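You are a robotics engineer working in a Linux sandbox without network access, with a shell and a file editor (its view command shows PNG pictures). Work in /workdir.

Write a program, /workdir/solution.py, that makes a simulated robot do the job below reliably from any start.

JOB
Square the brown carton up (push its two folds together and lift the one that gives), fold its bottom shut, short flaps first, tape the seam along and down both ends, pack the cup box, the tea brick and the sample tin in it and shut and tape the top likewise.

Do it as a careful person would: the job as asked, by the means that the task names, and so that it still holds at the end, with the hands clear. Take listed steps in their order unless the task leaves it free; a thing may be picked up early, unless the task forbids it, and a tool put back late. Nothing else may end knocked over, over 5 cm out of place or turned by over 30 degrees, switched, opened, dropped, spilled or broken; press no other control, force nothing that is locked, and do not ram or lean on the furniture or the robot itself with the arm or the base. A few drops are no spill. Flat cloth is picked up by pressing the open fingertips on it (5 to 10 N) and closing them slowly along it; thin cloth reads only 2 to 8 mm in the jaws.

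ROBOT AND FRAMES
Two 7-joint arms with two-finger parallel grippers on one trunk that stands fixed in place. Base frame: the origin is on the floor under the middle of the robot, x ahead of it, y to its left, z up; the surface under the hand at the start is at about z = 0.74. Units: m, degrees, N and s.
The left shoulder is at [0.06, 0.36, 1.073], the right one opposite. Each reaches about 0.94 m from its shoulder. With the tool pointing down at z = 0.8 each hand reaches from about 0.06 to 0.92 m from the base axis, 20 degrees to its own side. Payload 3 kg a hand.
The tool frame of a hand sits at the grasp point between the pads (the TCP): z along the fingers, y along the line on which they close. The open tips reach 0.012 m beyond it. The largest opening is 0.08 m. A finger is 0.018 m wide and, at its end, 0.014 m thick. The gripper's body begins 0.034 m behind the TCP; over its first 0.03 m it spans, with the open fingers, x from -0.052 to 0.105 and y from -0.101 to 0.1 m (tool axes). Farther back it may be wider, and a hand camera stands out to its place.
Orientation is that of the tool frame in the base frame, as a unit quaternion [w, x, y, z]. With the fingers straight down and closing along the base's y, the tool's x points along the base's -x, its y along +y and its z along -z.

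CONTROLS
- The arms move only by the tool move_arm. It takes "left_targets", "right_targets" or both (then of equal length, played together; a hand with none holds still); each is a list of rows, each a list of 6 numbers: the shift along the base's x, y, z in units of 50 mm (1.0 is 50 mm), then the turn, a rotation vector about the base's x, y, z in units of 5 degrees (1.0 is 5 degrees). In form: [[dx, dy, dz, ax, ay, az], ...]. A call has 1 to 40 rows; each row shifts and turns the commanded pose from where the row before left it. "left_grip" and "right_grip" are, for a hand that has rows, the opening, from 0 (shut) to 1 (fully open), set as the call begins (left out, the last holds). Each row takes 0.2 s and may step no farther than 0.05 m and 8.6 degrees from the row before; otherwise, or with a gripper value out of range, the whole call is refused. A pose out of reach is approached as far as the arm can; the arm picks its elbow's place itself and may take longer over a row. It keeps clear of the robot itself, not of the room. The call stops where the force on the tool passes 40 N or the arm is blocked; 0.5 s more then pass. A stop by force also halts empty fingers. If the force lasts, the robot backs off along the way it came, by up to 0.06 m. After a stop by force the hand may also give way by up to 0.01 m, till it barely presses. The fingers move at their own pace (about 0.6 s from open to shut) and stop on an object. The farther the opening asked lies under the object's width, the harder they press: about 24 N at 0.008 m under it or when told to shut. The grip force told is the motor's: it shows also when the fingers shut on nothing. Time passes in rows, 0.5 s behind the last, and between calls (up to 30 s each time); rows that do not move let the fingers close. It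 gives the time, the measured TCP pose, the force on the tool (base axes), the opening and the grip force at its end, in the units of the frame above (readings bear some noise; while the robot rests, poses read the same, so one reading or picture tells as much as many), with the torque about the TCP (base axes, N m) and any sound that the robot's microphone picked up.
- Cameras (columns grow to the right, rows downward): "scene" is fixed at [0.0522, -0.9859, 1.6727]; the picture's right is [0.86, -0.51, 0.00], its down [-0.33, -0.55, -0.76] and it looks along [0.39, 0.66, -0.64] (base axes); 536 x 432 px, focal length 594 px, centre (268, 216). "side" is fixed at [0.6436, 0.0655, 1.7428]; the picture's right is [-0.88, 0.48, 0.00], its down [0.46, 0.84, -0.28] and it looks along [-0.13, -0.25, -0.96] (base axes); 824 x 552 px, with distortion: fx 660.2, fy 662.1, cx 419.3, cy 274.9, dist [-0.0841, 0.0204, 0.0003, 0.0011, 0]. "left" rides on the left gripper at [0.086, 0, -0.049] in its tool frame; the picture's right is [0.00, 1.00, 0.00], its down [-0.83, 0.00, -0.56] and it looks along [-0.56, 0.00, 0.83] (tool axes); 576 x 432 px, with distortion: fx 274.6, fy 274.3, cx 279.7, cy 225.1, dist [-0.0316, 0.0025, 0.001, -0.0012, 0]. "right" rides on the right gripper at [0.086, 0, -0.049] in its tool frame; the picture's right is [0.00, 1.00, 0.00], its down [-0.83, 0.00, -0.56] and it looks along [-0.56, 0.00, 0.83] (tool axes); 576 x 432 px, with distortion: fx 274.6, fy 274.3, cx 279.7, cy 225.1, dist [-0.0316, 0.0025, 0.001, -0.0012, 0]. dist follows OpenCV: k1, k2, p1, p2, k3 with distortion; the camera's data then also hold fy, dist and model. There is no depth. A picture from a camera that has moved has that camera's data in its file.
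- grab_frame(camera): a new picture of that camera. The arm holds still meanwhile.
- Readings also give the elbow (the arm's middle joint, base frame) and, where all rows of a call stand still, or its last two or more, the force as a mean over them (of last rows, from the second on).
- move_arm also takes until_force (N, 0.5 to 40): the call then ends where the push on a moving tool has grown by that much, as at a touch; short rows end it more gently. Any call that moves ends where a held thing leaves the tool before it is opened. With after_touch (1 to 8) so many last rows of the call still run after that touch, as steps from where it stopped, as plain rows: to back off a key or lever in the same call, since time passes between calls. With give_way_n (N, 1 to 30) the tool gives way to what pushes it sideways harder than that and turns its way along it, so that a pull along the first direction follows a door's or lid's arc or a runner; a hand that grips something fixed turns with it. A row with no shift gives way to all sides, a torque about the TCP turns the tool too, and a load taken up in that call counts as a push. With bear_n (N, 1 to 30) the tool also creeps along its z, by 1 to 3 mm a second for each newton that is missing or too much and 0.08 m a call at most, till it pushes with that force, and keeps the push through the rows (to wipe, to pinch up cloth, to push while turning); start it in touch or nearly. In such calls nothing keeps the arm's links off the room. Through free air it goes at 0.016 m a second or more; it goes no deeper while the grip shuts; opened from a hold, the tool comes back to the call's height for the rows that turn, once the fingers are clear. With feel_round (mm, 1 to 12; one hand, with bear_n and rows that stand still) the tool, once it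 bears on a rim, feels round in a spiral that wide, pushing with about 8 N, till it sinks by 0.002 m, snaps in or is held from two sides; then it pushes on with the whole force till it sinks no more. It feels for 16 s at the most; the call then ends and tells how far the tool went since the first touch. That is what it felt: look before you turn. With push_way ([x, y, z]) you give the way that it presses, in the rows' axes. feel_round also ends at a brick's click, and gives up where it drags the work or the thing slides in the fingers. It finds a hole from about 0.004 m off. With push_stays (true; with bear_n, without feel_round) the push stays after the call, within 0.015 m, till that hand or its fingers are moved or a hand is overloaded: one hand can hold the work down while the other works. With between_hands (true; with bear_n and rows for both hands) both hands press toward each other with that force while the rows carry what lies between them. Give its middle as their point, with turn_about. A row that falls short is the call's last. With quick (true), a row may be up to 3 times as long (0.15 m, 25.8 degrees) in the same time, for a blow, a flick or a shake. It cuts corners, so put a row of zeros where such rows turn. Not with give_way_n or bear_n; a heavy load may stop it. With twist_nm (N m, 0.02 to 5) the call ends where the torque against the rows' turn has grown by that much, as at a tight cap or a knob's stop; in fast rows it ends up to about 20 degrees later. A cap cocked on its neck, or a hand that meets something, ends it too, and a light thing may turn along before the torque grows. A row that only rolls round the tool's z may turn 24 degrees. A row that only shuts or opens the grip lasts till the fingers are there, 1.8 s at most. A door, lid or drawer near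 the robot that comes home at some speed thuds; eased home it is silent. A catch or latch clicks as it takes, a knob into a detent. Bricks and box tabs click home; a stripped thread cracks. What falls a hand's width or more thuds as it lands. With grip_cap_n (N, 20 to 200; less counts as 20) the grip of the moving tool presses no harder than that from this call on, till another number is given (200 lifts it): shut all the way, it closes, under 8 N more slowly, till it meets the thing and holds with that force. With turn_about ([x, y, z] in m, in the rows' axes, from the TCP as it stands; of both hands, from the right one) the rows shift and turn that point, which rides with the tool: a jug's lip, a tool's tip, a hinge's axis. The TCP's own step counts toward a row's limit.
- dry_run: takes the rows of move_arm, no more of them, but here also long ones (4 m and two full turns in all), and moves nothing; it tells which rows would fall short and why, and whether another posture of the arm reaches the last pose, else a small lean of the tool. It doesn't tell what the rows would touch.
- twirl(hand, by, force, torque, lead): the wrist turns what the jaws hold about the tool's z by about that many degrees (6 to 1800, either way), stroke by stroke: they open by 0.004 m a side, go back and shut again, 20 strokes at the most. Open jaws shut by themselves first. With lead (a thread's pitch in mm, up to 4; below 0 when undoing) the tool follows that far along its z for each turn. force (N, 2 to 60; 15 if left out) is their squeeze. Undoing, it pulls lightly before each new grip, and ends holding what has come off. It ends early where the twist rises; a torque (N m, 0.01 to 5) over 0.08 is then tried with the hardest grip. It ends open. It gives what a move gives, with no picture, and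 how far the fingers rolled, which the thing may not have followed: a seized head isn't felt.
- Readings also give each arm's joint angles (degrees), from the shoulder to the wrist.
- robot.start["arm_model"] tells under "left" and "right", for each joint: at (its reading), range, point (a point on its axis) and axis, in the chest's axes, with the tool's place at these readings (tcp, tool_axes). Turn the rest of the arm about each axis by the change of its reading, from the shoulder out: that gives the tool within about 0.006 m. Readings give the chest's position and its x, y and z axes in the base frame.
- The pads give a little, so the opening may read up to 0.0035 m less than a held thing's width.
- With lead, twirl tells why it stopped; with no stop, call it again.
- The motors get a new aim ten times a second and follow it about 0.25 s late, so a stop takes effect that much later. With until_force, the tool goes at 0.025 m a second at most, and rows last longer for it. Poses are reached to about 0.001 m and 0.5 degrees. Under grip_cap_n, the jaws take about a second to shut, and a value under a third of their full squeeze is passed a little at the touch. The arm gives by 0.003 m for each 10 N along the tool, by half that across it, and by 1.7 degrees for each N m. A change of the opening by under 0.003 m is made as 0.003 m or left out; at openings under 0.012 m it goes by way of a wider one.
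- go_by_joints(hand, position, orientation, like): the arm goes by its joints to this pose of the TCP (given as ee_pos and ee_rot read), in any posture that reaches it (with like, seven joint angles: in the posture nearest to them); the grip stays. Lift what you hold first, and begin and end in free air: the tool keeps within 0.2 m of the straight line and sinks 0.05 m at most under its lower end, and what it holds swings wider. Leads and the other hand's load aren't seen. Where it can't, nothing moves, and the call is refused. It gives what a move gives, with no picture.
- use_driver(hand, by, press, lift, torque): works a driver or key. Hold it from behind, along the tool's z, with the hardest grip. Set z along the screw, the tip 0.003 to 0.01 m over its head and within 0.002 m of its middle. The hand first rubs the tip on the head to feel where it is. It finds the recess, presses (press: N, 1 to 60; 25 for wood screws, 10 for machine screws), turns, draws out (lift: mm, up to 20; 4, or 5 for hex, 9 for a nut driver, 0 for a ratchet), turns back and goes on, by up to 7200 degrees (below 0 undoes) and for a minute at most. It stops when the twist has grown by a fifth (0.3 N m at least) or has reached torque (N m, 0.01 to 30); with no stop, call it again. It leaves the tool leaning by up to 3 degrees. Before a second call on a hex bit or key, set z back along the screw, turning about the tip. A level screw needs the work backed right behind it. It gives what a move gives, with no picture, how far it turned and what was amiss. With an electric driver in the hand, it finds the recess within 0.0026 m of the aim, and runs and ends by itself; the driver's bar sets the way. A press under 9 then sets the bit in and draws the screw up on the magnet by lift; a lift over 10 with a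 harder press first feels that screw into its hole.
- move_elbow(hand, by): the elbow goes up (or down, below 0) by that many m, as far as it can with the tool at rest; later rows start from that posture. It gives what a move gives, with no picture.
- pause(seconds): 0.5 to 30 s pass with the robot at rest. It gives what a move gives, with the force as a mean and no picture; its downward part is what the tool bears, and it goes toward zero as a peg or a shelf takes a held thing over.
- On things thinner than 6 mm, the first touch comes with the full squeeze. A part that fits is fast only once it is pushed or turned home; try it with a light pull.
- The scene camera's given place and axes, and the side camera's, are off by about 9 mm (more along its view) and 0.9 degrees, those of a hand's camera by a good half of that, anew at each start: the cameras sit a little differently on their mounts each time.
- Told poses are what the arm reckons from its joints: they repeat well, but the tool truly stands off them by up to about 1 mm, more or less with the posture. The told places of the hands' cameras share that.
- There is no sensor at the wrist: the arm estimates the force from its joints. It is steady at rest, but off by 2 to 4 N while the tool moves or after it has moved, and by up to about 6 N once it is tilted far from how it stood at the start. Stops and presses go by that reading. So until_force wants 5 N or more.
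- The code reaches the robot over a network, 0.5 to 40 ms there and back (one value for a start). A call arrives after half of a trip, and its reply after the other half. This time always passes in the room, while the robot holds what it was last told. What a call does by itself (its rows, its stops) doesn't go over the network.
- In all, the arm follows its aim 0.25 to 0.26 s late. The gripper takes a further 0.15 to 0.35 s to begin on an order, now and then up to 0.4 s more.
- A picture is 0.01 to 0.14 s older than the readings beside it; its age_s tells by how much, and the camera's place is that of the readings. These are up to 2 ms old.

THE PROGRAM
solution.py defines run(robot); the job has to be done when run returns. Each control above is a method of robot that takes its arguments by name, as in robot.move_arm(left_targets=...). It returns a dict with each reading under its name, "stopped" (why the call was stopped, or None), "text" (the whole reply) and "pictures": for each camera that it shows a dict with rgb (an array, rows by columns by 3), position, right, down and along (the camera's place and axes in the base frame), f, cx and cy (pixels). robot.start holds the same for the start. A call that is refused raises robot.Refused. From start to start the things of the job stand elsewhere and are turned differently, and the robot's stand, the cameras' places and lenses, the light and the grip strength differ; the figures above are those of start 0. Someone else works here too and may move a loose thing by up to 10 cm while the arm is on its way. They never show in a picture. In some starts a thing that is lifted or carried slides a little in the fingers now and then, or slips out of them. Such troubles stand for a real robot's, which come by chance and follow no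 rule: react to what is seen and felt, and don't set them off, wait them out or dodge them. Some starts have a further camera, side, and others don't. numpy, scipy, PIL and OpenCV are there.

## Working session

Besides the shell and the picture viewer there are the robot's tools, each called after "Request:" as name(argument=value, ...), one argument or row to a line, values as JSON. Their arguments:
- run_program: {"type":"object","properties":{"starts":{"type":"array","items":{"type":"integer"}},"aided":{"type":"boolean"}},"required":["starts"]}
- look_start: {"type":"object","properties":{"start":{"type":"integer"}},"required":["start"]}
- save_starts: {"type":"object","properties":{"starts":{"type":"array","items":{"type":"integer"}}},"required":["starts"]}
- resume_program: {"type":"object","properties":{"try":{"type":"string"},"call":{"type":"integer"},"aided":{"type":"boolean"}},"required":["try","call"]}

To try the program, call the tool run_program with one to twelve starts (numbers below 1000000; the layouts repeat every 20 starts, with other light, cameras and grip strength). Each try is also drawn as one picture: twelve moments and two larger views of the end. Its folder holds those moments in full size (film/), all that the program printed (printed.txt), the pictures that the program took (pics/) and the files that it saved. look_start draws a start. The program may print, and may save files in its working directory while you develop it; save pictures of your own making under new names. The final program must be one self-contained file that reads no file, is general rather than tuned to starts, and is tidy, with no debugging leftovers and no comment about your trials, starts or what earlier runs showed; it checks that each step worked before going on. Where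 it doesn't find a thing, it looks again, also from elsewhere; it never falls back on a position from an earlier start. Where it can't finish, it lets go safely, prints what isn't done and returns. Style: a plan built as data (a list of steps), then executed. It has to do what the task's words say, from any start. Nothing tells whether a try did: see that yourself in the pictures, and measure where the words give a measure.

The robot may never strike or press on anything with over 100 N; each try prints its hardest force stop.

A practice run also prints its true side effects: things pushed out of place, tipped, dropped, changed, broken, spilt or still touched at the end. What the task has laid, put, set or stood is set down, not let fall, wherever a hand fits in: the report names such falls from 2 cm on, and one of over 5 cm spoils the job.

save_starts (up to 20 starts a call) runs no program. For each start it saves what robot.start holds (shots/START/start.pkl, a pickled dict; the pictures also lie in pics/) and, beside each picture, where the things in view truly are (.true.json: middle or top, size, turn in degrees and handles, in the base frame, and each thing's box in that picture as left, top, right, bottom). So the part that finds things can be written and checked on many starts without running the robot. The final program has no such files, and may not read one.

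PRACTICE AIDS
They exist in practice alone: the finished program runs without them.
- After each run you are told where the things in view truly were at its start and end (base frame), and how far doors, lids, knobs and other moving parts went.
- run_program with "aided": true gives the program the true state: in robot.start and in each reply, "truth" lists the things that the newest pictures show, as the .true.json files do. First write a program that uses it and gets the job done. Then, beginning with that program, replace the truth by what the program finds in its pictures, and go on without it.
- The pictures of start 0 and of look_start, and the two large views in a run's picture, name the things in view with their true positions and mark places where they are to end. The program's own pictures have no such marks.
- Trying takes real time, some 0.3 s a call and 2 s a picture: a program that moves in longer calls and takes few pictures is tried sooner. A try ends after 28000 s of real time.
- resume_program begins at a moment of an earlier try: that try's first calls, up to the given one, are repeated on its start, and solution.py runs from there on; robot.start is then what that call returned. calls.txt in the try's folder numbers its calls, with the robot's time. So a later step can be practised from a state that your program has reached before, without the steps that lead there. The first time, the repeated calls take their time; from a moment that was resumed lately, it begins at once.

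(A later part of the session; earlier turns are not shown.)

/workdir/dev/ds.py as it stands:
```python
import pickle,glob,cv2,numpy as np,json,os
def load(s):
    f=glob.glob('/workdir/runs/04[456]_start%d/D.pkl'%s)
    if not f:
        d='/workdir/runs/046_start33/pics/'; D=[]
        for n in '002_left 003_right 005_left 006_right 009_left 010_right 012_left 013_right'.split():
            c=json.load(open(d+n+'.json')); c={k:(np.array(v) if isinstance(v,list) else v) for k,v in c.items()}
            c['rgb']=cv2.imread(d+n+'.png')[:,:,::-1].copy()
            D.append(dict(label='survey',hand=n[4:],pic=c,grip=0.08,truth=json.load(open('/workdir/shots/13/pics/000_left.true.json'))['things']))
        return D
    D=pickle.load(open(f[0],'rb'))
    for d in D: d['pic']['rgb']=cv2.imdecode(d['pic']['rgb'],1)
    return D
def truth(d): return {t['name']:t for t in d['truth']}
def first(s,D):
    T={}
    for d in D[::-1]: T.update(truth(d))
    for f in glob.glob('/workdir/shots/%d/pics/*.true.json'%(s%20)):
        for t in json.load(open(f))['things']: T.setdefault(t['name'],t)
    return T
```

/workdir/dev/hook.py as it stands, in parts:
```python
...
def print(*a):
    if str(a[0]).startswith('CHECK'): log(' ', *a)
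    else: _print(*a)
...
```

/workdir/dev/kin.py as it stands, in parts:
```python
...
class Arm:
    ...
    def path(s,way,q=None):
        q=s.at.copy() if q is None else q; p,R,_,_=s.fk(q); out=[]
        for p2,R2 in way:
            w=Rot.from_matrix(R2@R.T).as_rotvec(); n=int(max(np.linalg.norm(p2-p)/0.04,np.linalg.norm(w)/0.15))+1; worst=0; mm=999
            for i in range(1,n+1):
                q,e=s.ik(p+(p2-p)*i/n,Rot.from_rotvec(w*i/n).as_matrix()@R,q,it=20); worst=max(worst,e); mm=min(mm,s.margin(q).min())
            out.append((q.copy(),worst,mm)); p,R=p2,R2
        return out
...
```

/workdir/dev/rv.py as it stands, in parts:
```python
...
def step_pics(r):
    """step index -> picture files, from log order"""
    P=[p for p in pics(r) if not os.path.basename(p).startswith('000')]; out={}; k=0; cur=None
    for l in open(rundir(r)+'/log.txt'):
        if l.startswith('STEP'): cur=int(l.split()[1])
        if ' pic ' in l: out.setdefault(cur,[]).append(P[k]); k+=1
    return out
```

```bash
cd /workdir && cat lg.sh; ./lg.sh 063_start49 20 | cut -c1-220
```

```text
#!/bin/bash
# lg.sh RUN [STEP [q]] : overview, or the details of one step
f=$(ls -d /workdir/runs/$1* | tail -1)/log.txt
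if [ -z "$2" ]; then grep -E "^STEP|SEE|FAILED|MOVED (cup box|tea brick|sample tin)|^END|Error|CHECK" $f | sed 's/np.float64//g; s/array//g; s/ cpu.*//; s/[][()]//g; s/^STEP \([0-9]*\) .* call/S\1/; s/ tilt 0//' | tr -s ' ' | cut -c1-110 | awk '/^S[0-9]/{printf "\n%s",$0;next}{printf " |%s",$0}END{print ""}'
else awk -v s="$2" '/^STEP/{c=($2==s)} c' $f | sed "s/np.float64//g; s/array//g; s/move //; $([ -z "$3" ] && echo 's/ q\[[^]]*\]//g')" | grep -v " pic " | grep -vE "MOVED (celadon|leaflet|low|small|bamboo|caddy|red)" | tr -s ' ' | cut -c1-170; fi
STEP 20 tape the top call 302 t=560
 .303 564s r[ 0.582 -0.454 1. ] F[2 0 0] g80 
 .304 565s r[ 0.582 -0.454 0.829] F[2 0 0] g80 
 locate red 0.7762 -0.4466 12.4 q0.87 []
 SEE tape gun q0.87 err [4.3 1.4] 0.4 tilt 0
 .306 567s r[ 0.585 -0.453 0.828] F[2 0 1] g48 
 .307 568s r[ 0.586 -0.454 0.768] F[4 0 1] g48 
 .308 570s r[ 0.586 -0.454 0.768] F[3 0 3] g22 GUN[-3 0 2] tilt0/0 G23
 .309 571s paus l[0.516 0.161 1.173] F[ 0 1 -1] g80 r[ 0.585 -0.453 0.768] F[3 0 2] g22 GUN[-3 0 2] tilt0/0 G23
 .310 574s r[ 0.62 -0.466 0.872] F[ 4 -4 -7] g22 GUN[-3 0 2] tilt68/67 G23
 .311 576s r[ 0.635 -0.476 0.929] F[ 2 -4 -6] g22 GUN[-3 0 3] tilt89/88 G23
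 .312 578s r[ 0.57 -0.236 1.121] F[ 2 -4 -6] g22 GUN[-3 1 3] tilt90/90 G23
 .313 581s l[ 0.432 -0.06 0.929] F[0 2 0] g76 
 .314 582s l[ 0.432 -0.06 0.892] F[1 1 5] g76 btf=52 ftf=55 
 .315 584s l[ 0.432 -0.061 0.867] F[-2 1 11] g47 btf=90 ftf=90 
 .316 587s r[0.638 0.048 1.081] F[ 1 -5 -5] g22 GUN[-3 0 4] tilt90/90 G23
 CHECK handle 21.4
 .318 588s r[0.603 0.029 0.995] F[ 2 -4 -6] g22 GUN[-3 1 3] tilt90/90 G23
 .319 590s r[0.59 0.023 0.985] F[ 4 -3 -6] g22 GUN[-3 1 3] tilt90/91 G23
 .320 596s r[0.578 0.017 1.059] F[ 1 -4 -8] g22 rip, rip GUN[-2 1 3] tilt91/90 G23
 .321 598s r[0.607 0.032 1.079] F[ 1 -3 -6] g22 GUN[-2 1 3] tilt90/90 G22
 .322 603s r[0.608 0.033 1.044] F[ 6 -2 2] g22 rip GUN[-2 1 3] tilt89/89 G24
 .323 604s r[0.592 0.023 1.039] F[ 7 0 -7] g25 rip GUN[-5 8 2] tilt92/90 G23
 .324 607s l[0.461 0.18 1.024] F[ 0 2 -1] g48 
 .325 615s r[ 0.392 -0.079 1. ] F[ 4 -4 -6] g22 GUN[1 1 1] tilt91/90 G23
 .326 621s r[ 0.265 -0.144 0.956] F[ 5 -2 -1] g22 GUN[1 4 0] tilt91/89 G23
 .327 623s l[0.551 0.001 0.915] F[ 0 1 -2] g68 
 .328 624s l[0.552 0.002 0.858] F[ 0 1 -1] g68 
 .329 626s r[ 0.242 -0.156 0.943] F[ 4 -2 -4] g22 snap GUN[ 3 2 -2] tilt92/90 G23
 .330 630s r[ 0.268 -0.139 0.938] F[ 1 -4 -3] g22 row 18 (right hand): the force on the tool passed its limit GUN[ 4 1 -2] tilt90/88 G23
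 FAILED stopped in row 18 (right hand): the force on the tool passed its limit at 52 N (the readings are from after the stop); the commanded pose is now the measured one
 .331 632s l[0.552 0.003 1. ] F[ 0 1 -1] g68 
 .332 634s r[ 0.267 -0.14 1.057] F[ 2 -4 -7] g22 GUN[ 2 2 -2] tilt90/88 G23
 .333 638s r[ 0.616 -0.468 0.909] F[ 3 -4 -5] g22 GUN[ 3 0 -2] tilt70/67 G23
 .334 642s r[ 0.582 -0.454 0.799] F[ 1 0 -4] g22 GUN[ 2 1 -4] tilt5/0 G23
 .335 645s r[ 0.583 -0.455 0.769] F[ 2 2 -1] g22 row 12 (right hand): the force on the tool changed by as mu GUN[ 2 1 -1] tilt0/0 G23
 .336 646s r[ 0.582 -0.454 0.768] F[ 2 2 -1] g48 
 .337 648s r[ 0.582 -0.455 0.969] F[ 2 0 -2] g48 
 .338 651s l[0.515 0.163 1.173] F[-1 3 -1] g80 r[ 0.514 -0.223 1.174] F[1 0 0] g80 
 locate card 0.3315 -0.1013 32.5 q0.28 [36. 87. 70.]
 .341 653s l[0.41 0.164 1.171] F[ 2 0 -1] g80 r[ 0.409 -0.223 1.172] F[ 3 2 -1] g80 
 locate card 0.3132 -0.1080 15.4 q0.26 [ 14. 105. 96.]
 .344 657s l[0.568 0.163 1.172] F[ 0 2 -1] g80 r[ 0.567 -0.223 1.173] F[2 1 1] g80 
 .345 659s go_b l[0.567 0.163 1.173] F[1 2 0] g80 
 locate card 0.3304 -0.1520 93.1 q0.38 [13. 74. 49.]
 SEE carton 0.488 -0.030 27.2 q0.94 [-4. 36. 48.] err None btf=90 fbf=89 ftf=90 lbf=89 ltf=89 rtf=89 cpu 4.6
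 FAILED check the carton is not as it should be
 .348 661s l[0.567 0.164 1.173] F[1 2 0] g80 
 .349 662s l[0.567 0.164 1.2 ] F[ 1 1 -1] g80 
 .350 663s r[ 0.567 -0.223 1.174] F[1 1 0] g80 
 .351 664s r[ 0.566 -0.223 1.2 ] F[ 1 0 -1] g80 
END call 351 664.2 bbf=89 btf=90 fbf=89 ftf=90 lbf=89 ltf=89 rbf=89 rtf=89 rw=87
```

```bash
cd /workdir && ./lg.sh 063_start50 | cut -c1-200; for s in 43 45 47 52; do echo == $s; grep "CHECK tape" runs/063_start$s/log.txt; done
```

```text
S0 0 t=0
S1 12 t=10 | SEE cup box q0.96 err 1.8 -1.4 -0.3 | SEE tea brick q0.95 err 0.2 -1.2 -0.1 | SEE sample tin q0.91 err 0.2 -1.8 -54.6
S2 51 t=77 | SEE carton 0.516 -0.332 -90.9 q0.98 err 0.3, -0.4, 0.1  | SEE carton 0.516 -0.163 -84.3 q0.98 err -0.5, -0.2, -0.3 rw=2 | SEE carton 0.515 -0.156 -88.4 q0.98 err -0.2, -0.8, -0.4 rw=2
S3 72 t=106 | FAILED stopped in row 3 left hand: the force on the tool passed its limit at 40 N the readings are from after | SEE carton 0.517 -0.163 -88.1 q0.80 23. err -0.6, 5.1, -0.1 rw=20 | FAILED
S3 94 t=138 | SEE carton 0.515 -0.100 -88.1 q0.93 85. err 0.2, -1.1, -0.0 rw=84
S4 126 t=188 | SEE carton 0.519 -0.107 -89.8 q0.90 3. 1. -1. -4. -1. err 0.9, -0.3, -0.0 rw=86
S5 135 t=205 | SEE carton 0.519 -0.108 -89.2 q0.92 0. 0. -1. err 0.8, -0.1, -0.3 lbf=90 rbf=90 rw=89
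S6 144 t=231 | SEE carton 0.518 -0.110 -0.2 q0.91 3. 1. -1. err 0.3, -0.5, -0.2 lbf=90 rbf=90 rw=87
S7 153 t=247 | SEE carton 0.519 -0.109 -0.5 q0.85 3. 50. 48. err 0.1, -1. , -0.2 bbf=50 fbf=51 lbf=90 rbf=90 rw=87
S8 162 t=271 | SEE carton 0.487 -0.034 27.7 q0.90 3. 53. 51. err -0.6, -1.7, 0.7 bbf=50 fbf=50 lbf=90 rbf=90 rw=87
S9 170 t=283 | SEE tape gun q0.92 err 0.9 0.1 -0.3 | CHECK handle 20.0 | SEE carton 0.487 -0.033 28.6 q0.84 3. 81. 50. err -1.1, -1.3, 0.5 bbf=90 fbf=90 lbf=90 rbf=90 rw=87 | FAILED check
S9 210 t=383 | SEE tape gun q0.92 err 1.1 2.1 0.4 | CHECK handle 20.2 | SEE carton 0.487 -0.034 28.9 q0.84 3. 81. 48. err -1.3, -0.8, 0.7 bbf=90 fbf=90 lbf=90 rbf=90 rw=87 | FAILED check
S9 250 t=484 | SEE tape gun q0.93 err 0.6 0.5 -0.1 | CHECK handle 19.2 | SEE carton 0.488 -0.034 29.1 q0.85 3. 81. 43. err -0.7, -0.6, 0.4 bbf=90 fbf=90 lbf=90 rbf=90 rw=87 | FAILED check
S9 290 t=586 | SEE tape gun q0.92 err 1.3 -0.5 -0.4 | CHECK handle 20.2 | SEE carton 0.487 -0.035 29.7 q0.84 3. 82. 43. err -0.9, -0.9, 0.4 bbf=90 fbf=90 lbf=90 rbf=90 rw=87 | FAILED check
S9 330 t=689 | SEE tape gun q0.92 err 0.1 0.5 -0.1 | CHECK handle 20.2 | SEE carton 0.488 -0.036 30.8 q0.85 2. 82. 78. err -1.5, -0.6, 0.8 bbf=90 fbf=90 lbf=90 rbf=90 rw=87 | CHECK tape 71 70 70 72 71
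S10 373 t=794 | SEE carton 0.517 -0.107 -0.1 q0.89 3. err 0.3, -0.3, -0.1 bbf=90 fbf=90 lbf=90 rbf=90 rw=87
S11 382 t=807 | SEE carton 0.515 -0.109 -0.6 q0.72 -1. err 34.5, -1.8, -0.2 bbf=90 fbf=90 rbf=90 rw=87
S12 391 t=824 | SEE carton 0.517 -0.107 -0.5 q0.93 -2. -1. -1. 2. -1. err 0.9, -0.4, 0.0 rw=87
S13 402 t=844 | SEE carton 0.516 -0.109 -0.8 q0.92 -2. -56. -59. 1. -0. err 0.2, -0.8, 0.0 btf=-56 ftf=-57 rw=87
S14 411 t=866 | SEE cup box q0.88 err 0.4 -1.8 -0.2 | MOVED cup box 0.548 -0.112 0.801 0.546 -0.113 0.769 -1.0 4 | SEE carton 0.516 -0.110 -0.8 q0.92 -2. -56. -59. 1. -0. err 0. , -1.2, 0.1 btf=-56 ft
S15 429 t=896 | SEE tea brick q0.95 err 0.4 -0.2 -0.3 | MOVED tea brick 0.517 -0.108 0.81 0.515 -0.108 0.802 90.0 4 | SEE carton 0.516 -0.109 -1.3 q0.92 -2. -56. -59. -1. -2. err -0.3, -1.2, -0.2 btf=
S16 446 t=929 | SEE sample tin q0.68 err -0.6 0.2 21.9 | MOVED sample tin 0.458 -0.109 0.807 0.461 -0.109 0.769 29.0 0 | SEE carton 0.516 -0.109 -1.2 q0.92 -2. -56. -59. -1. -2. err -0.2, -1.4, -0.1 b
S17 463 t=958 | MOVED tea brick 0.512 -0.108 0.802 0.519 -0.107 0.804 89.0 0 | SEE carton 0.517 -0.108 -3.6 q0.94 -2. -57. -59. err -0. , -1.4, -0.3 btf=-56 ftf=-57 ltf=87 rtf=86 rw=87 | CHECK blue 0.
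S18 473 t=988 | MOVED cup box 0.546 -0.114 0.769 0.548 -0.12 0.769 -4.0 4 | MOVED tea brick 0.516 -0.107 0.802 0.517 -0.113 0.802 87.0 4 | MOVED sample tin 0.462 -0.106 0.769 0.463 -0.113 0.769 26.0 0
S19 482 t=1017 | MOVED cup box 0.547 -0.119 0.769 0.516 -0.024 0.769 27.0 4 | MOVED tea brick 0.516 -0.112 0.802 0.486 -0.033 0.802 118.0 4 | MOVED sample tin 0.463 -0.112 0.769 0.441 -0.061 0.769 57.
S20 490 t=1030 | SEE tape gun q0.91 err 0.4 -0.5 -0.3 | CHECK handle 19.4 | SEE carton 0.489 -0.034 27.0 q0.93 -3. 79. 79. err -0.5, -0.9, 0.6 btf=90 ftf=90 ltf=90 rtf=90 rw=87 | CHECK tape 70 70 70 7
== 43
  CHECK tape 69 68 69 69 70 69 69 69 68 68 68 69 70 70 69 69 57 39 26 19 18 18 17 18 19 18 18 9 1 0
  CHECK tape 63 65 64 67 66 68 66 66 66 67 68 67 67 67 67 66 53 55 65 58 53 51 51 48 47 43 32 12 2 0
  CHECK tape 69 68 69 68 69 68 69 68 68 69 68 68 69 68 68 69 53 41 31 28 27 27 27 27 27 27 30 33 33 32
  CHECK tape 62 63 65 66 66 66 68 67 66 67 67 68 67 67 68 70 62 44 46 36 36 33 31 30 29 27 24 25 24 23
== 45
  CHECK tape 69 72 72 71 71 71 70 70 70 69 69 70 69 68 68 69 57 35 25 16 16 17 16 16 17 17 15 6 0 0
  CHECK tape 65 66 67 68 67 69 69 70 70 70 70 70 70 70 70 70 59 49 49 33 28 26 25 22 21 20 16 7 1 0
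  CHECK tape 69 70 70 69 69 70 71 68 69 70 69 69 68 67 68 71 64 39 33 26 26 25 26 25 24 24 26 30 31 31
  CHECK tape 63 65 66 67 69 69 69 71 71 72 71 71 70 70 70 71 52 40 29 25 23 24 23 23 21 21 19 21 20 17
== 47
  CHECK tape 70 70 71 71 70 70 70 72 71 71 70 71 71 72 71 75 69 43 43 25 20 21 17 18 20 19 19 18 8 0
  CHECK tape 68 69 69 70 70 70 71 71 71 71 71 71 71 71 72 70 52 67 84 80 79 79 78 77 77 74 53 14 0 0
  CHECK tape 70 69 70 70 70 70 71 70 69 71 70 69 67 69 69 72 69 42 39 27 28 27 26 24 26 23 25 30 30 29
  CHECK tape 69 70 70 70 70 71 71 71 71 70 72 72 72 71 71 74 60 65 84 77 74 71 70 66 64 59 40 30 28 27
== 52
  CHECK tape 68 69 69 69 68 67 66 66 67 66 67 67 66 68 68 69 57 38 25 15 15 15 15 16 16 15 13 6 0 0
  CHECK tape 63 65 65 65 66 67 68 68 69 67 66 68 70 69 69 68 58 57 72 63 61 58 55 51 52 52 36 16 1 0
  CHECK tape 65 66 67 67 66 66 68 65 67 65 67 67 66 65 67 69 61 39 36 26 26 25 23 25 24 24 28 31 32 31
  CHECK tape 64 64 65 64 65 65 69 68 67 67 68 69 68 69 70 72 62 49 53 45 41 40 39 37 37 33 32 32 31 30
```

```bash
cd /workdir && for s in 43 47 52; do ./lg.sh 063_start$s 20 | sed -n '14,29p' | cut -c1-150; echo; done; ls runs/063_start49 runs/063_start49/film; cat dev/rv.py | head -60
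```

```text
 .312 605s l[ 0.43 -0.054 0.893] F[0 2 4] g76 btf=53 ftf=53 
 .313 606s l[ 0.43 -0.055 0.868] F[ 0 2 13] g47 btf=90 ftf=90 
 .314 609s r[0.639 0.052 1.082] F[-6 0 -7] g22 GUN[-1 0 -2] tilt90/89 G26
 CHECK handle 20.2
 .316 610s r[0.605 0.035 0.996] F[-5 -2 -4] g22 GUN[-1 0 -3] tilt90/90 G26
 .317 612s r[0.591 0.028 0.985] F[-4 0 -6] g22 GUN[-1 0 -2] tilt90/89 G26
 .318 618s r[0.57 0.016 1.061] F[-7 0 -6] g22 rip, snap, rip, snap, rip, snap, rip, rip GUN[ 1 0 -2] tilt90/89 G27
 .319 621s r[0.608 0.037 1.079] F[-4 -1 -7] g22 GUN[ 1 0 -2] tilt90/90 G26
 .320 625s r[0.609 0.037 1.053] F[-4 -1 3] g22 GUN[ 1 0 -2] tilt90/90 G25
 .321 627s r[0.593 0.029 1.054] F[-4 1 7] g22 rip GUN[ 0 0 -2] tilt90/90 G26
 .322 630s l[0.459 0.186 1.025] F[1 1 2] g48 
 .323 638s r[ 0.399 -0.071 1.01 ] F[-6 0 2] g22 rip, rip, rip GUN[ 0 2 -2] tilt90/90 G26
 .324 644s r[ 0.259 -0.143 0.96 ] F[-7 -1 -2] g22 rip, rip, rip, rip GUN[ 0 2 -2] tilt90/90 G26
 .325 646s l[0.55 0.007 0.916] F[0 0 1] g68 
 .326 648s l[0.55 0.007 0.868] F[-4 3 18] g68 
 .327 650s r[ 0.236 -0.154 0.944] F[-6 -1 -7] g22 GUN[ 0 0 -2] tilt90/89 G26

 .312 604s l[ 0.43 -0.064 0.892] F[-1 0 5] g76 btf=55 ftf=53 
 .313 606s l[ 0.431 -0.064 0.867] F[-3 1 14] g47 btf=90 ftf=90 
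 .314 608s r[0.638 0.045 1.081] F[ 2 -1 -5] g22 GUN[-1 1 1] tilt90/89 G43
 CHECK handle 21.2
 .316 610s r[0.603 0.027 0.995] F[ 0 -1 -5] g22 GUN[-1 1 1] tilt90/90 G43
 .317 611s r[0.59 0.02 0.985] F[ 3 -1 -7] g22 GUN[-1 0 0] tilt90/90 G43
 .318 618s r[0.581 0.015 1.059] F[ 0 0 -6] g22 rip, snap, rip, rip GUN[-1 1 0] tilt90/90 G42
 .319 620s r[0.606 0.029 1.078] F[-1 0 -6] g22 GUN[-1 1 1] tilt90/89 G43
 .320 624s r[0.606 0.028 1.053] F[2 0 1] g22 GUN[-1 1 0] tilt90/89 G43
 .321 626s r[0.592 0.02 1.052] F[ 4 -1 5] g22 rip GUN[-1 1 0] tilt90/89 G42
 .322 628s l[0.459 0.177 1.025] F[-2 -1 1] g48 
 .323 637s r[ 0.399 -0.079 1.013] F[ 0 -1 3] g22 rip, rip, rip, rip GUN[-1 1 1] tilt90/90 G43
 .324 643s r[ 0.26 -0.15 0.961] F[ 2 -3 0] g22 rip, rip, rip GUN[-1 1 0] tilt90/90 G43
 .325 645s l[ 0.55 -0.002 0.914] F[-1 0 0] g68 
 .326 646s l[ 0.55 -0.003 0.867] F[-6 4 19] g67 
 .327 648s r[ 0.237 -0.162 0.946] F[ 0 0 -6] g22 GUN[0 0 1] tilt90/90 G43

 .331 631s l[ 0.431 -0.065 0.892] F[ 0 -1 5] g76 btf=56 ftf=51 
 .332 633s l[ 0.431 -0.065 0.867] F[-1 -1 13] g48 btf=90 ftf=89 
 .333 636s r[0.637 0.043 1.081] F[-6 -2 5] g22 GUN[0 1 0] tilt90/89 G44
 CHECK handle 20.4
 .335 637s r[0.603 0.024 0.995] F[-3 -2 4] g22 GUN[0 1 0] tilt90/89 G44
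 .336 638s r[0.591 0.018 0.986] F[-2 1 4] g22 GUN[0 0 0] tilt90/89 G44
 .337 645s r[0.579 0.013 1.06 ] F[-4 0 3] g22 rip, snap, rip, rip GUN[0 1 0] tilt90/89 G44
 .338 647s r[0.607 0.026 1.077] F[-7 -2 4] g22 GUN[0 1 0] tilt90/90 G44
 .339 652s r[0.607 0.025 1.054] F[-5 -2 8] g22 GUN[0 1 0] tilt90/90 G44
 .340 653s r[0.591 0.019 1.054] F[-2 0 10] g22 rip GUN[0 0 0] tilt90/89 G44
 .341 655s l[0.458 0.175 1.026] F[ 0 -1 1] g48 
 .342 664s r[ 0.397 -0.081 1.015] F[-3 -1 11] g22 rip, rip, rip, rip GUN[0 1 0] tilt90/89 G45
 .343 670s r[ 0.258 -0.151 0.964] F[-2 0 10] g22 rip, rip, rip GUN[1 1 0] tilt90/90 G44
 .344 672s l[ 0.549 -0.003 0.915] F[-1 0 0] g68 
 .345 673s l[ 0.549 -0.003 0.867] F[-7 3 18] g69 
 .346 675s r[ 0.234 -0.163 0.947] F[-4 -1 2] g22 GUN[1 1 0] tilt90/89 G45

runs/063_start49:
calls.txt
film
film.png
log.txt
pics
printed.txt
solution.py
state_0.pkl
state_1.pkl
state_10.pkl
state_11.pkl
state_12.pkl
state_13.pkl
state_14.pkl
state_15.pkl
state_16.pkl
state_17.pkl
state_18.pkl
state_19.pkl
state_2.pkl
state_20.pkl
state_3.pkl
state_4.pkl
state_5.pkl
state_6.pkl
state_7.pkl
state_8.pkl
state_9.pkl

runs/063_start49/film:
00_0s.png
01_28s.png
02_50s.png
03_83s.png
04_106s.png
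05_143s.png
06_184s.png
07_237s.png
08_307s.png
09_427s.png
10_542s.png
11_664s.png
# helpers to look at pictures of a run
exec(open('/workdir/dev/vis.py').read())
import glob,json
def rundir(r): return sorted(glob.glob('/workdir/runs/'+r+'*'))[-1]
def state(r,i=None):
    d=rundir(r); f=f'{d}/state_{i}.pkl' if i is not None else sorted(glob.glob(d+'/state_*.pkl'))[-1]
    return pickle.load(open(f,'rb'))
def pics(r): return [f[:-4] for f in sorted(glob.glob(rundir(r)+'/pics/*.png'),key=lambda f:int(os.path.basename(f).split('_')[0])) if f.endswith(('left.png','right.png'))]
def rview(f,opt,opening=0.08):
    p=json.load(open(f+'.json')); p['rgb']=cv2.imread(f+'.png')[:,:,::-1]
    return View(p,opening).develop(*opt[f.split('_')[-1]])
def unfold(v,c,yaw,H,img=None):
    s,w=np.meshgrid(np.arange(-0.2,0.2,0.0007),np.arange(-0.06,0.06,0.0007)); e=0.1037
    P=np.dstack([np.clip(s,-e,e),w,H+0.002-np.maximum(np.abs(s)-e,0)])@turn(Z,yaw).T+vec(c[0],c[1],TABLE)
    im=cv2.remap(v.rgb if img is None else img,v.project(P).astype(np.float32),None,cv2.INTER_LINEAR)
    for k in (-0.05,0,):
        for sg in(1,-1): im[:8,int((sg*(e-k)+0.2)/0.0007)]=255
    return im
def step_pics(r):
    """step index -> picture files, from log order"""
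    P=[p for p in pics(r) if not os.path.basename(p).startswith('000')]; out={}; k=0; cur=None
    for l in open(rundir(r)+'/log.txt'):
        if l.startswith('STEP'): cur=int(l.split()[1])
        if ' pic ' in l: out.setdefault(cur,[]).append(P[k]); k+=1
    return out
```

```bash
cd /workdir && ./lg.sh 063_start40 9 | head -30 | cut -c1-160; ls runs/063_start40/film runs/063_start40/pics | tr '\n' ' ' | cut -c1-1500; cat tile.py
```

```text
STEP 9 tape the bottom call 178 t=301
 .179 305s r[ 0.411 -0.568 1.001] F[0 0 0] g80 
 .180 308s r[ 0.411 -0.569 0.83 ] F[ 1 -1 0] g80 
 locate red 0.6003 -0.5857 5.2 q0.88 []
 SEE tape gun q0.88 err [1. 0.3] 0.2 tilt 0
 .182 309s r[ 0.41 -0.569 0.83 ] F[0 0 1] g48 
 .183 310s r[ 0.41 -0.569 0.77 ] F[ 0 -2 0] g48 
 .184 312s r[ 0.41 -0.569 0.77 ] F[ 0 -1 0] g22 GUN[ 0 1 -1] tilt0/0 G21
 .185 313s paus l[0.514 0.162 1.172] F[0 0 2] g80 r[ 0.41 -0.569 0.77 ] F[-1 -2 0] g22 GUN[ 0 1 -1] tilt0/0 G20
 .186 317s r[ 0.443 -0.586 0.873] F[-2 0 -4] g22 GUN[ 0 0 -4] tilt69/67 G20
 .187 318s r[ 0.457 -0.597 0.931] F[-4 0 -4] g22 GUN[ 0 0 -3] tilt90/88 G20
 .188 320s r[ 0.521 -0.388 1.083] F[-4 -2 0] g0 row 8 (right hand): the held thing left the tool; the comma thud 
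 FAILED the tape gun slipped out of the fingers
 .189 321s l[0.514 0.162 1.173] F[ 0 -1 -1] g80 
 .190 322s l[0.513 0.162 1.2 ] F[ 1 -1 0] g80 
 .191 324s r[ 0.521 -0.388 1.083] F[-4 -2 0] g12 
 .192 325s r[ 0.522 -0.388 1.201] F[-3 -2 0] g12 
 .193 329s l[0.514 0.162 1.172] F[ 1 -3 2] g80 r[ 0.515 -0.225 1.172] F[-1 -1 0] g80 
 .194 331s go_b r[ 0.515 -0.225 1.173] F[ 0 -1 0] g80 
 locate card 0.4876 -0.0322 26.9 q0.91 [ 2. 51. 50.]
 SEE carton 0.488 -0.032 26.9 q0.91 [ 2. 51. 50.] err (([-0.4, -1.2]), (0.1)) bbf=49 fbf=50 lbf=90 rbf=90 rw=87 cpu 1.0
 FAILED check
STEP 9 tape the bottom call 196 t=331
 .197 335s l[0.381 0.515 1.2 ] F[1 0 2] g80 r[ 0.381 -0.514 1.201] F[ 0 -1 1] g80 
 .200 337s l[0.378 0.329 1.158] F[ 0 -1 0] g80 r[ 0.377 -0.328 1.159] F[-1 -2 0] g80 
 .203 340s l[0.487 0.501 1.161] F[1 0 0] g80 r[ 0.487 -0.499 1.164] F[ 0 -1 1] g80 
 .206 342s l[0.571 0.414 1.168] F[1 0 2] g80 r[ 0.571 -0.412 1.169] F[-1 1 0] g80 
 locate red 0.7262 -0.0706 58.3 q0.43 []
 FAILED the tape gun was not found
 .209 344s l[0.571 0.414 1.167] F[0 0 2] g80 
runs/063_start40/film: 00_0s.png 01_28s.png 02_59s.png 03_82s.png 04_105s.png 05_140s.png 06_185s.png 07_240s.png 08_301s.png 09_375s.png 10_493s.png 11_606s.png  runs/063_start40/pics: 000_left.json 000_left.png 000_right.json 000_right.png 000_scene.json 000_scene.png 000_side.json 000_side.png 002_left.json 002_left.png 003_right.json 003_right.png 005_left.json 005_left.png 006_right.json 006_right.png 009_left.json 009_left.png 010_right.json 010_right.png 012_left.json 012_left.png 013_right.json 013_right.png 017_left.json 017_left.png 033_left.json 033_left.png 050_left.json 050_left.png 064_left.json 064_left.png 065_right.json 065_right.png 067_left.json 067_left.png 068_right.json 068_right.png 071_left.json 071_left.png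 072_right.json 072_right.png 074_left.json 074_left.png 075_right.json 075_right.png 079_left.json 079_left.png 095_left.json 095_left.png 096_right.json 096_right.png 107_left.json 107_left.png 108_right.json 108_right.png 119_left.json 119_left.png 120_right.json 120_right.png 160_left.json 160_left.png 161_right.json 161_right.png 171_left.json 171_left.png 172_right.json 172_right.png 181_left.json 181_left.png 182_right.json 182_right.png 191_left.json 191_left.png 192_right.json 192_right.png 202_left.json 202_left.png 203_right.json 203_right.png 211_left.json 211_left.png 212_right.json 212_right.png 215_right.json 215_right.png 230_left.json 230_left.png 231_right.json 231_right.png 234_left.json 234_left.png 235_right.json 235_right.png 2
import sys,cv2,numpy as np,os,glob
# tile.py run cols scale names...
d=sys.argv[1]
if not os.path.isdir(d): d=sorted(glob.glob('/workdir/runs/'+('*' if d=='-' else d+'*')))[-1]
cols=int(sys.argv[2]); sc=float(sys.argv[3]); ims=[]
names=[]
for n in sys.argv[4:]:
    names+=sorted(glob.glob(f'{d}/{n}.png'))
for n in names:
    im=cv2.imread(n); im=cv2.resize(im,(int(576*sc),int(432*sc)),interpolation=cv2.INTER_CUBIC if sc>1 else cv2.INTER_AREA)
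    if os.environ.get("FLIP"): im=im[::-1,::-1].copy()
    cv2.putText(im,os.path.basename(n)[:-4],(3,16),0,0.55,(0,255,255),2); ims.append(im)
while len(ims)%cols: ims.append(ims[0]*0)
cv2.imwrite('/workdir/tmp/t.png',np.vstack([np.hstack(ims[i:i+cols]) for i in range(0,len(ims),cols)])); print(d,len(names))
```

View /workdir/runs/063_start40/film.png

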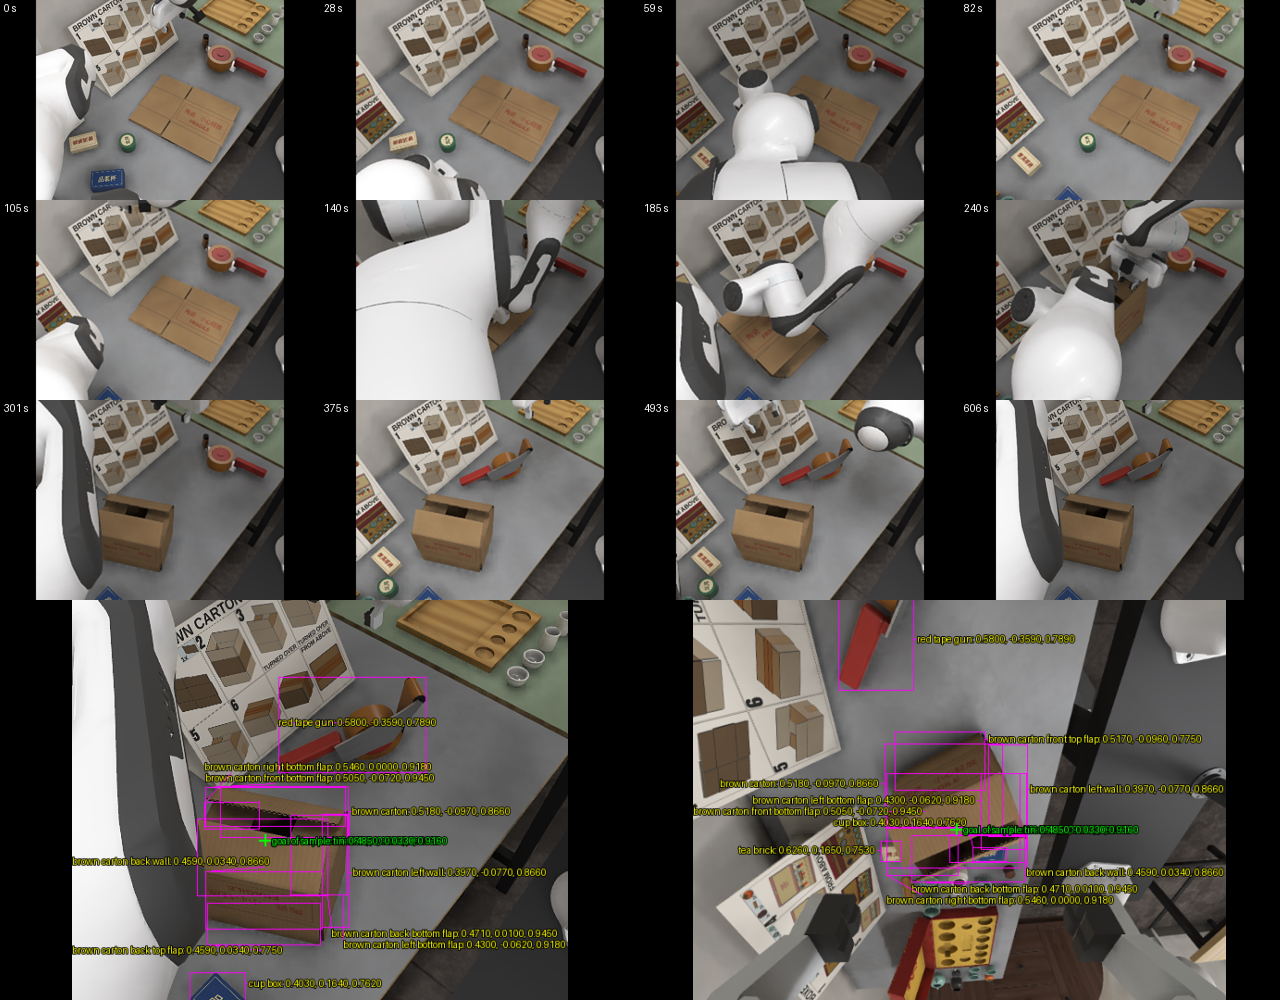

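```bash
cd /workdir && python3 - <<'E'
exec(open('dev/rv.py').read())
sp=step_pics('063_start40'); print([os.path.basename(p) for p in sp[9]][:14])
import cv2
ims=[cv2.imread(p+'.png') for p in sp[9] if p.endswith('right')][2:6]
cv2.imwrite('tmp/t.png',np.vstack([np.hstack(ims[:2]),np.hstack(ims[2:4])]))
E
cat runs/063_start40/printed.txt | head; cat dev/vis.py | head -50
```

```text
['215_right', '230_left', '231_right', '234_left', '235_right', '237_left', '238_right', '240_left', '241_right', '243_left', '244_right', '251_left', '252_right', '255_left']
make room for the carton: the sample tin slipped out of the fingers
tape the bottom: the tape gun slipped out of the fingers
tape the bottom: the tape gun was not found
tape the bottom: the tape gun was not found
tape the bottom: the tape gun was not found
tape the bottom: the tape gun was not found
tape the bottom: the tape gun was not found
tape the bottom: the tape gun was not found
Not done: tape the bottom; set it straight; roll it onto its end; roll it upright; open its top wide; pack the cup box; pack the tea brick; pack the sample tin; fold the short top flaps; fold the long top flaps; set it for taping the top; tape the top
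import sys,time,os; sys.path.insert(0,'/workdir/dev')
for _f in sorted(os.listdir('/workdir/src')):
    if _f.endswith('.py'): exec(compile(open('/workdir/src/'+_f).read(),_f,'exec'))
from ds import *
np.set_printoptions(precision=1,suppress=True,linewidth=200)
CAL=pickle.load(open('/workdir/tmp/cal2.pkl','rb')) if os.path.exists('/workdir/tmp/cal2.pkl') else {}
def views(s):
    D=load(s)
    for d in D: d['v']=View(d['pic'],d['grip'])
    for h in HANDS:
        if (s,h) not in CAL:
            V=[d['v'] for d in D if d['hand']==h and d['label']=='survey']
            CAL[s,h]=(mounting_error(V),table_grey(V)); pickle.dump(CAL,open('/workdir/tmp/cal2.pkl','wb'))
    for d in D: d['v'].develop(*CAL[s,d['hand']])
    return D
def grid(ims,n,f='/workdir/tmp/t.png'):
    ims=list(ims)
    while len(ims)%n: ims.append(ims[0]*0)
    cv2.imwrite(f,np.vstack([np.hstack(ims[i:i+n]) for i in range(0,len(ims),n)])[:,:,::-1])
def classes(v):
    col=dict(table=(128,128,128),card=(190,140,70),tape=(255,120,0),red=(255,0,0),blue=(0,0,255),green=(0,200,0),cream=(255,255,150))
    im=sum(v.colour(k)[...,None]*np.array(c) for k,c in col.items())
    im[v.clear==0]=(60,0,60)
    return np.clip(im,0,255).astype(np.uint8)
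def draw(v,things,col=(0,255,255)):
    im=v.rgb.copy()
    for t in things:
        if t is None: continue
        P=t.parts(); w,n=outline(v,P)
        for p in v.project(w@np.vstack(P)): cv2.circle(im,tuple(np.round(p*8).astype(int)),8,col,-1,shift=3)
    return im
def tpose(T,n):
    t=T[n]; c=vec(*t['centre']); y=t['yaw']
    if n=='brown carton': c=c+heading(y)*0.07
    if n=='red tape gun': c=c-turn(Z,y)@vec(-0.1415,0.0505,0)
    return c,y
def err(th,T,n):
    if th is None: return np.full(4,99.)
    c,y=tpose(T,n); d=turn(Z,-y)@(th.place-c)
    return np.r_[d[:2]*1000,0 if n=='sample tin' else wrap(th.yaw-y,th.period),th.quality*100]
```

View /workdir/tmp/t.png

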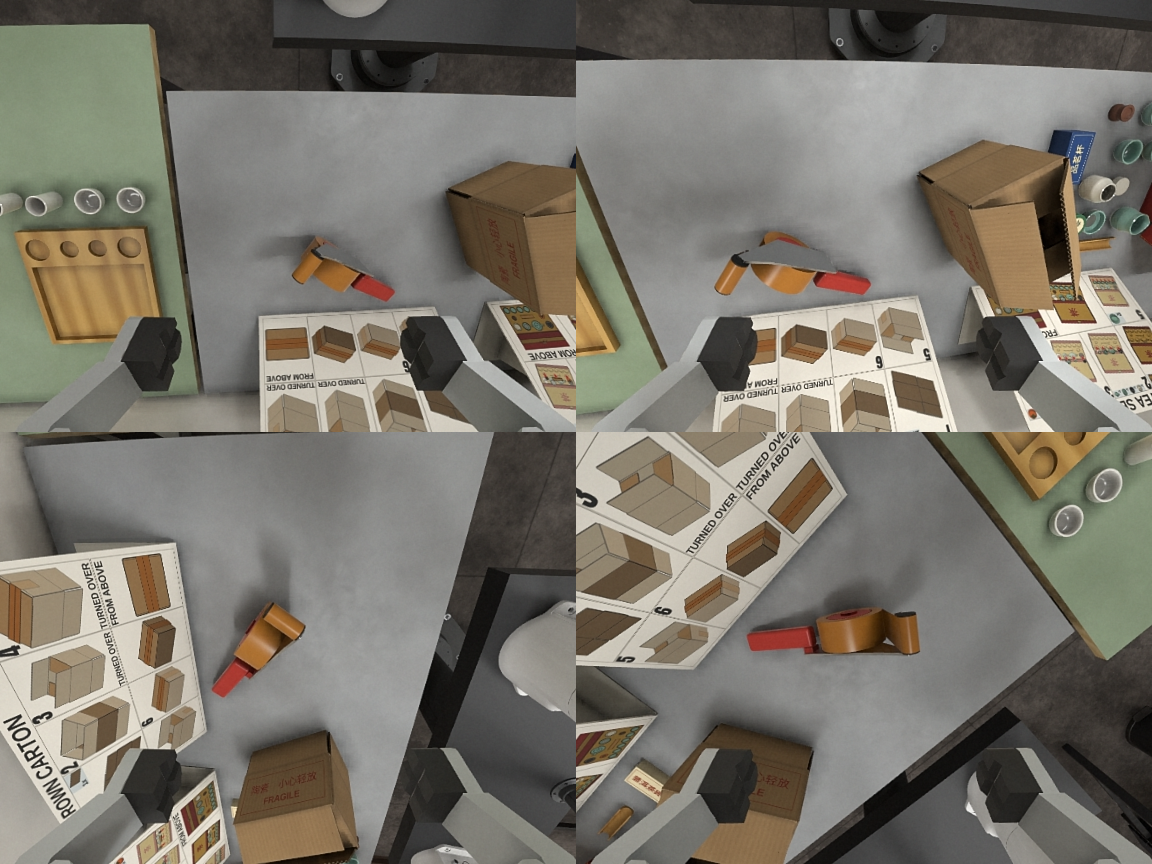

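```bash
cd /workdir && grep -l "slipped out" runs/*/log.txt | while read f; do echo "== $f"; grep -B1 -A0 "slipped out" $f | grep -v "^--" | sed 's/ q\[[^]]*\]//g' | tr -s ' ' | cut -c1-150; done; grep -l "left the tool" runs/*/calls.txt runs/*/printed.txt 2>/dev/null | head -20
```

```text
== runs/054_start31/log.txt
 .34 44s move l[0.52 0.022 0.818] F[0 0 0] g19 row 5 (left hand): the held thing left the tool; the comman 
 FAILED the tea brick slipped out of the fingers
== runs/058_start26/log.txt
 .253 471s move l[0.658 0.223 0.82 ] F[ 0 0 -1] g18 row 4 (left hand): the held thing left the tool; the comman 
 FAILED the tea brick slipped out of the fingers
== runs/063_start40/log.txt
 .46 66s move l[ 0.511 -0.011 0.828] F[ 0 -2 0] g0 row 4 (left hand): the held thing left the tool; the comman 
 FAILED the sample tin slipped out of the fingers
 .188 320s move r[ 0.521 -0.388 1.083] F[-4 -2 0] g0 row 8 (right hand): the held thing left the tool; the comma thud 
 FAILED the tape gun slipped out of the fingers
== runs/063_start49/log.txt
 .221 414s move l[0.582 0.067 0.965] F[-1 2 -2] g0 row 8 (left hand): the held thing left the tool; the comman thud 
 FAILED the tea brick slipped out of the fingers
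runs/023_start15/printed.txt
runs/031_start15/printed.txt
runs/040_start15/printed.txt
runs/050_start28/printed.txt
runs/050_start31/printed.txt
runs/050_start35/printed.txt
```

```bash
cd /workdir && for r in 023_start15 031_start15 040_start15 050_start31; do echo == $r; grep -B1 -A1 "left the tool" runs/$r/printed.txt | cut -c1-200 | head -8; done; grep -B3 "left the tool" runs/050_start31/log.txt | sed 's/ q\[[^]]*\]//g' | tr -s ' ' | cut -c1-150; python3 - <<'E'
import cv2,glob,numpy as np
ims=[]
for r in ['023_start15','040_start15','050_start31']:
    for f in sorted(glob.glob(f'/workdir/runs/{r}/film/*.png'))[-5::2]:
        ims.append(cv2.resize(cv2.imread(f),(400,322)))
cv2.imwrite('/workdir/tmp/t.png',np.vstack([np.hstack(ims[i:i+3]) for i in (0,3,6)]))
E
```

```text
== 023_start15
  STOP stopped in row 6 (right hand): the held thing left the tool; the commanded pose is now the measured one
held l:[ 0.427 -0.006  0.938] F[-1  0 11] r:[ 0.526 -0.374  1.053] F[-2  0  0] bbf=89 btf=2.8 fbf=85.8 ftf=1.3 lbf=90.5 rbf=90.8 rw=87.2 | c[0.496, -0.057, 0.866] y-1.0 t90
== 031_start15
  OFF left 0.010 0 [ 24.  10.  14. 111.  -2.  59.  39.]
  STOP stopped in row 5 (left hand): the held thing left the tool; the commanded pose is now the measured one
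tea brick 0.0413 [-1.1 -0.9  0.7] ([0.652, 0.188, 0.753], 141.0, 0)
== 040_start15
at r:[ 0.527 -0.374  0.769] F[-1 -1  0] bbf=51.6 fbf=51.8 ftf=1.1 lbf=90.6 | c[0.494, -0.103, 0.866] y30.0 t90
  STOP stopped in row 3 (right hand): the held thing left the tool; the commanded pose is now the measured one
took {'name': 'red tape gun', 'centre': [0.564, -0.366, 0.769], 'size': [0.307, 0.125, 0.058], 'yaw': 2.0, 'tilt': 0, 'foot_top_z': [0.74, 0.798], 'handles': [[0.471, -0.387, 0.769]]} 0.0 [-0.0005 -0.
== 050_start31
tape the bottom: stopped in row 4 (right hand): the held thing left the tool; the commanded pose is now the measured one
tape the bottom: stopped in row 4 (right hand): the held thing left the tool; the commanded pose is now the measured one
Not done: tape the bottom; set it straight; roll it onto its end; roll it upright; open its top wide; pack the cup box; pack the tea brick; pack the sample tin; fold the short top flaps; fold the long
 MOVED low tasting cup [ 0.43 -0.885 0.754] [ 0.43 -0.81 0.754] 90.0 0
 .249 471s paus l[0.486 0.161 1.174] F[ 0 -1 -2] g80 r[ 0.426 -0.602 0.77 ] F[-1 -2 0] g22 
 MOVED low tasting cup [ 0.43 -0.885 0.754] [ 0.43 -0.81 0.754] 90.0 0
 .250 472s move r[ 0.426 -0.602 0.825] F[-1 -2 0] g0 stopped in row 4 (right hand): the held thing left the tool; 
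 FAILED stopped in row 4 (right hand): the held thing left the tool; the commanded pose is now the measured one
--
 .304 586s move r[ 0.426 -0.603 0.83 ] F[-2 -3 -6] g22 
 MOVED red tape gun [ 0.467 -0.577 0.828] [ 0.447 -0.62 0.77 ] -4.0 1
 MOVED low tasting cup [ 0.43 -0.885 0.754] [ 0.43 -0.81 0.754] 90.0 0
 .305 588s move r[ 0.426 -0.602 0.931] F[-1 -2 0] g0 stopped in row 4 (right hand): the held thing left the tool; 
 FAILED stopped in row 4 (right hand): the held thing left the tool; the commanded pose is now the measured one
```

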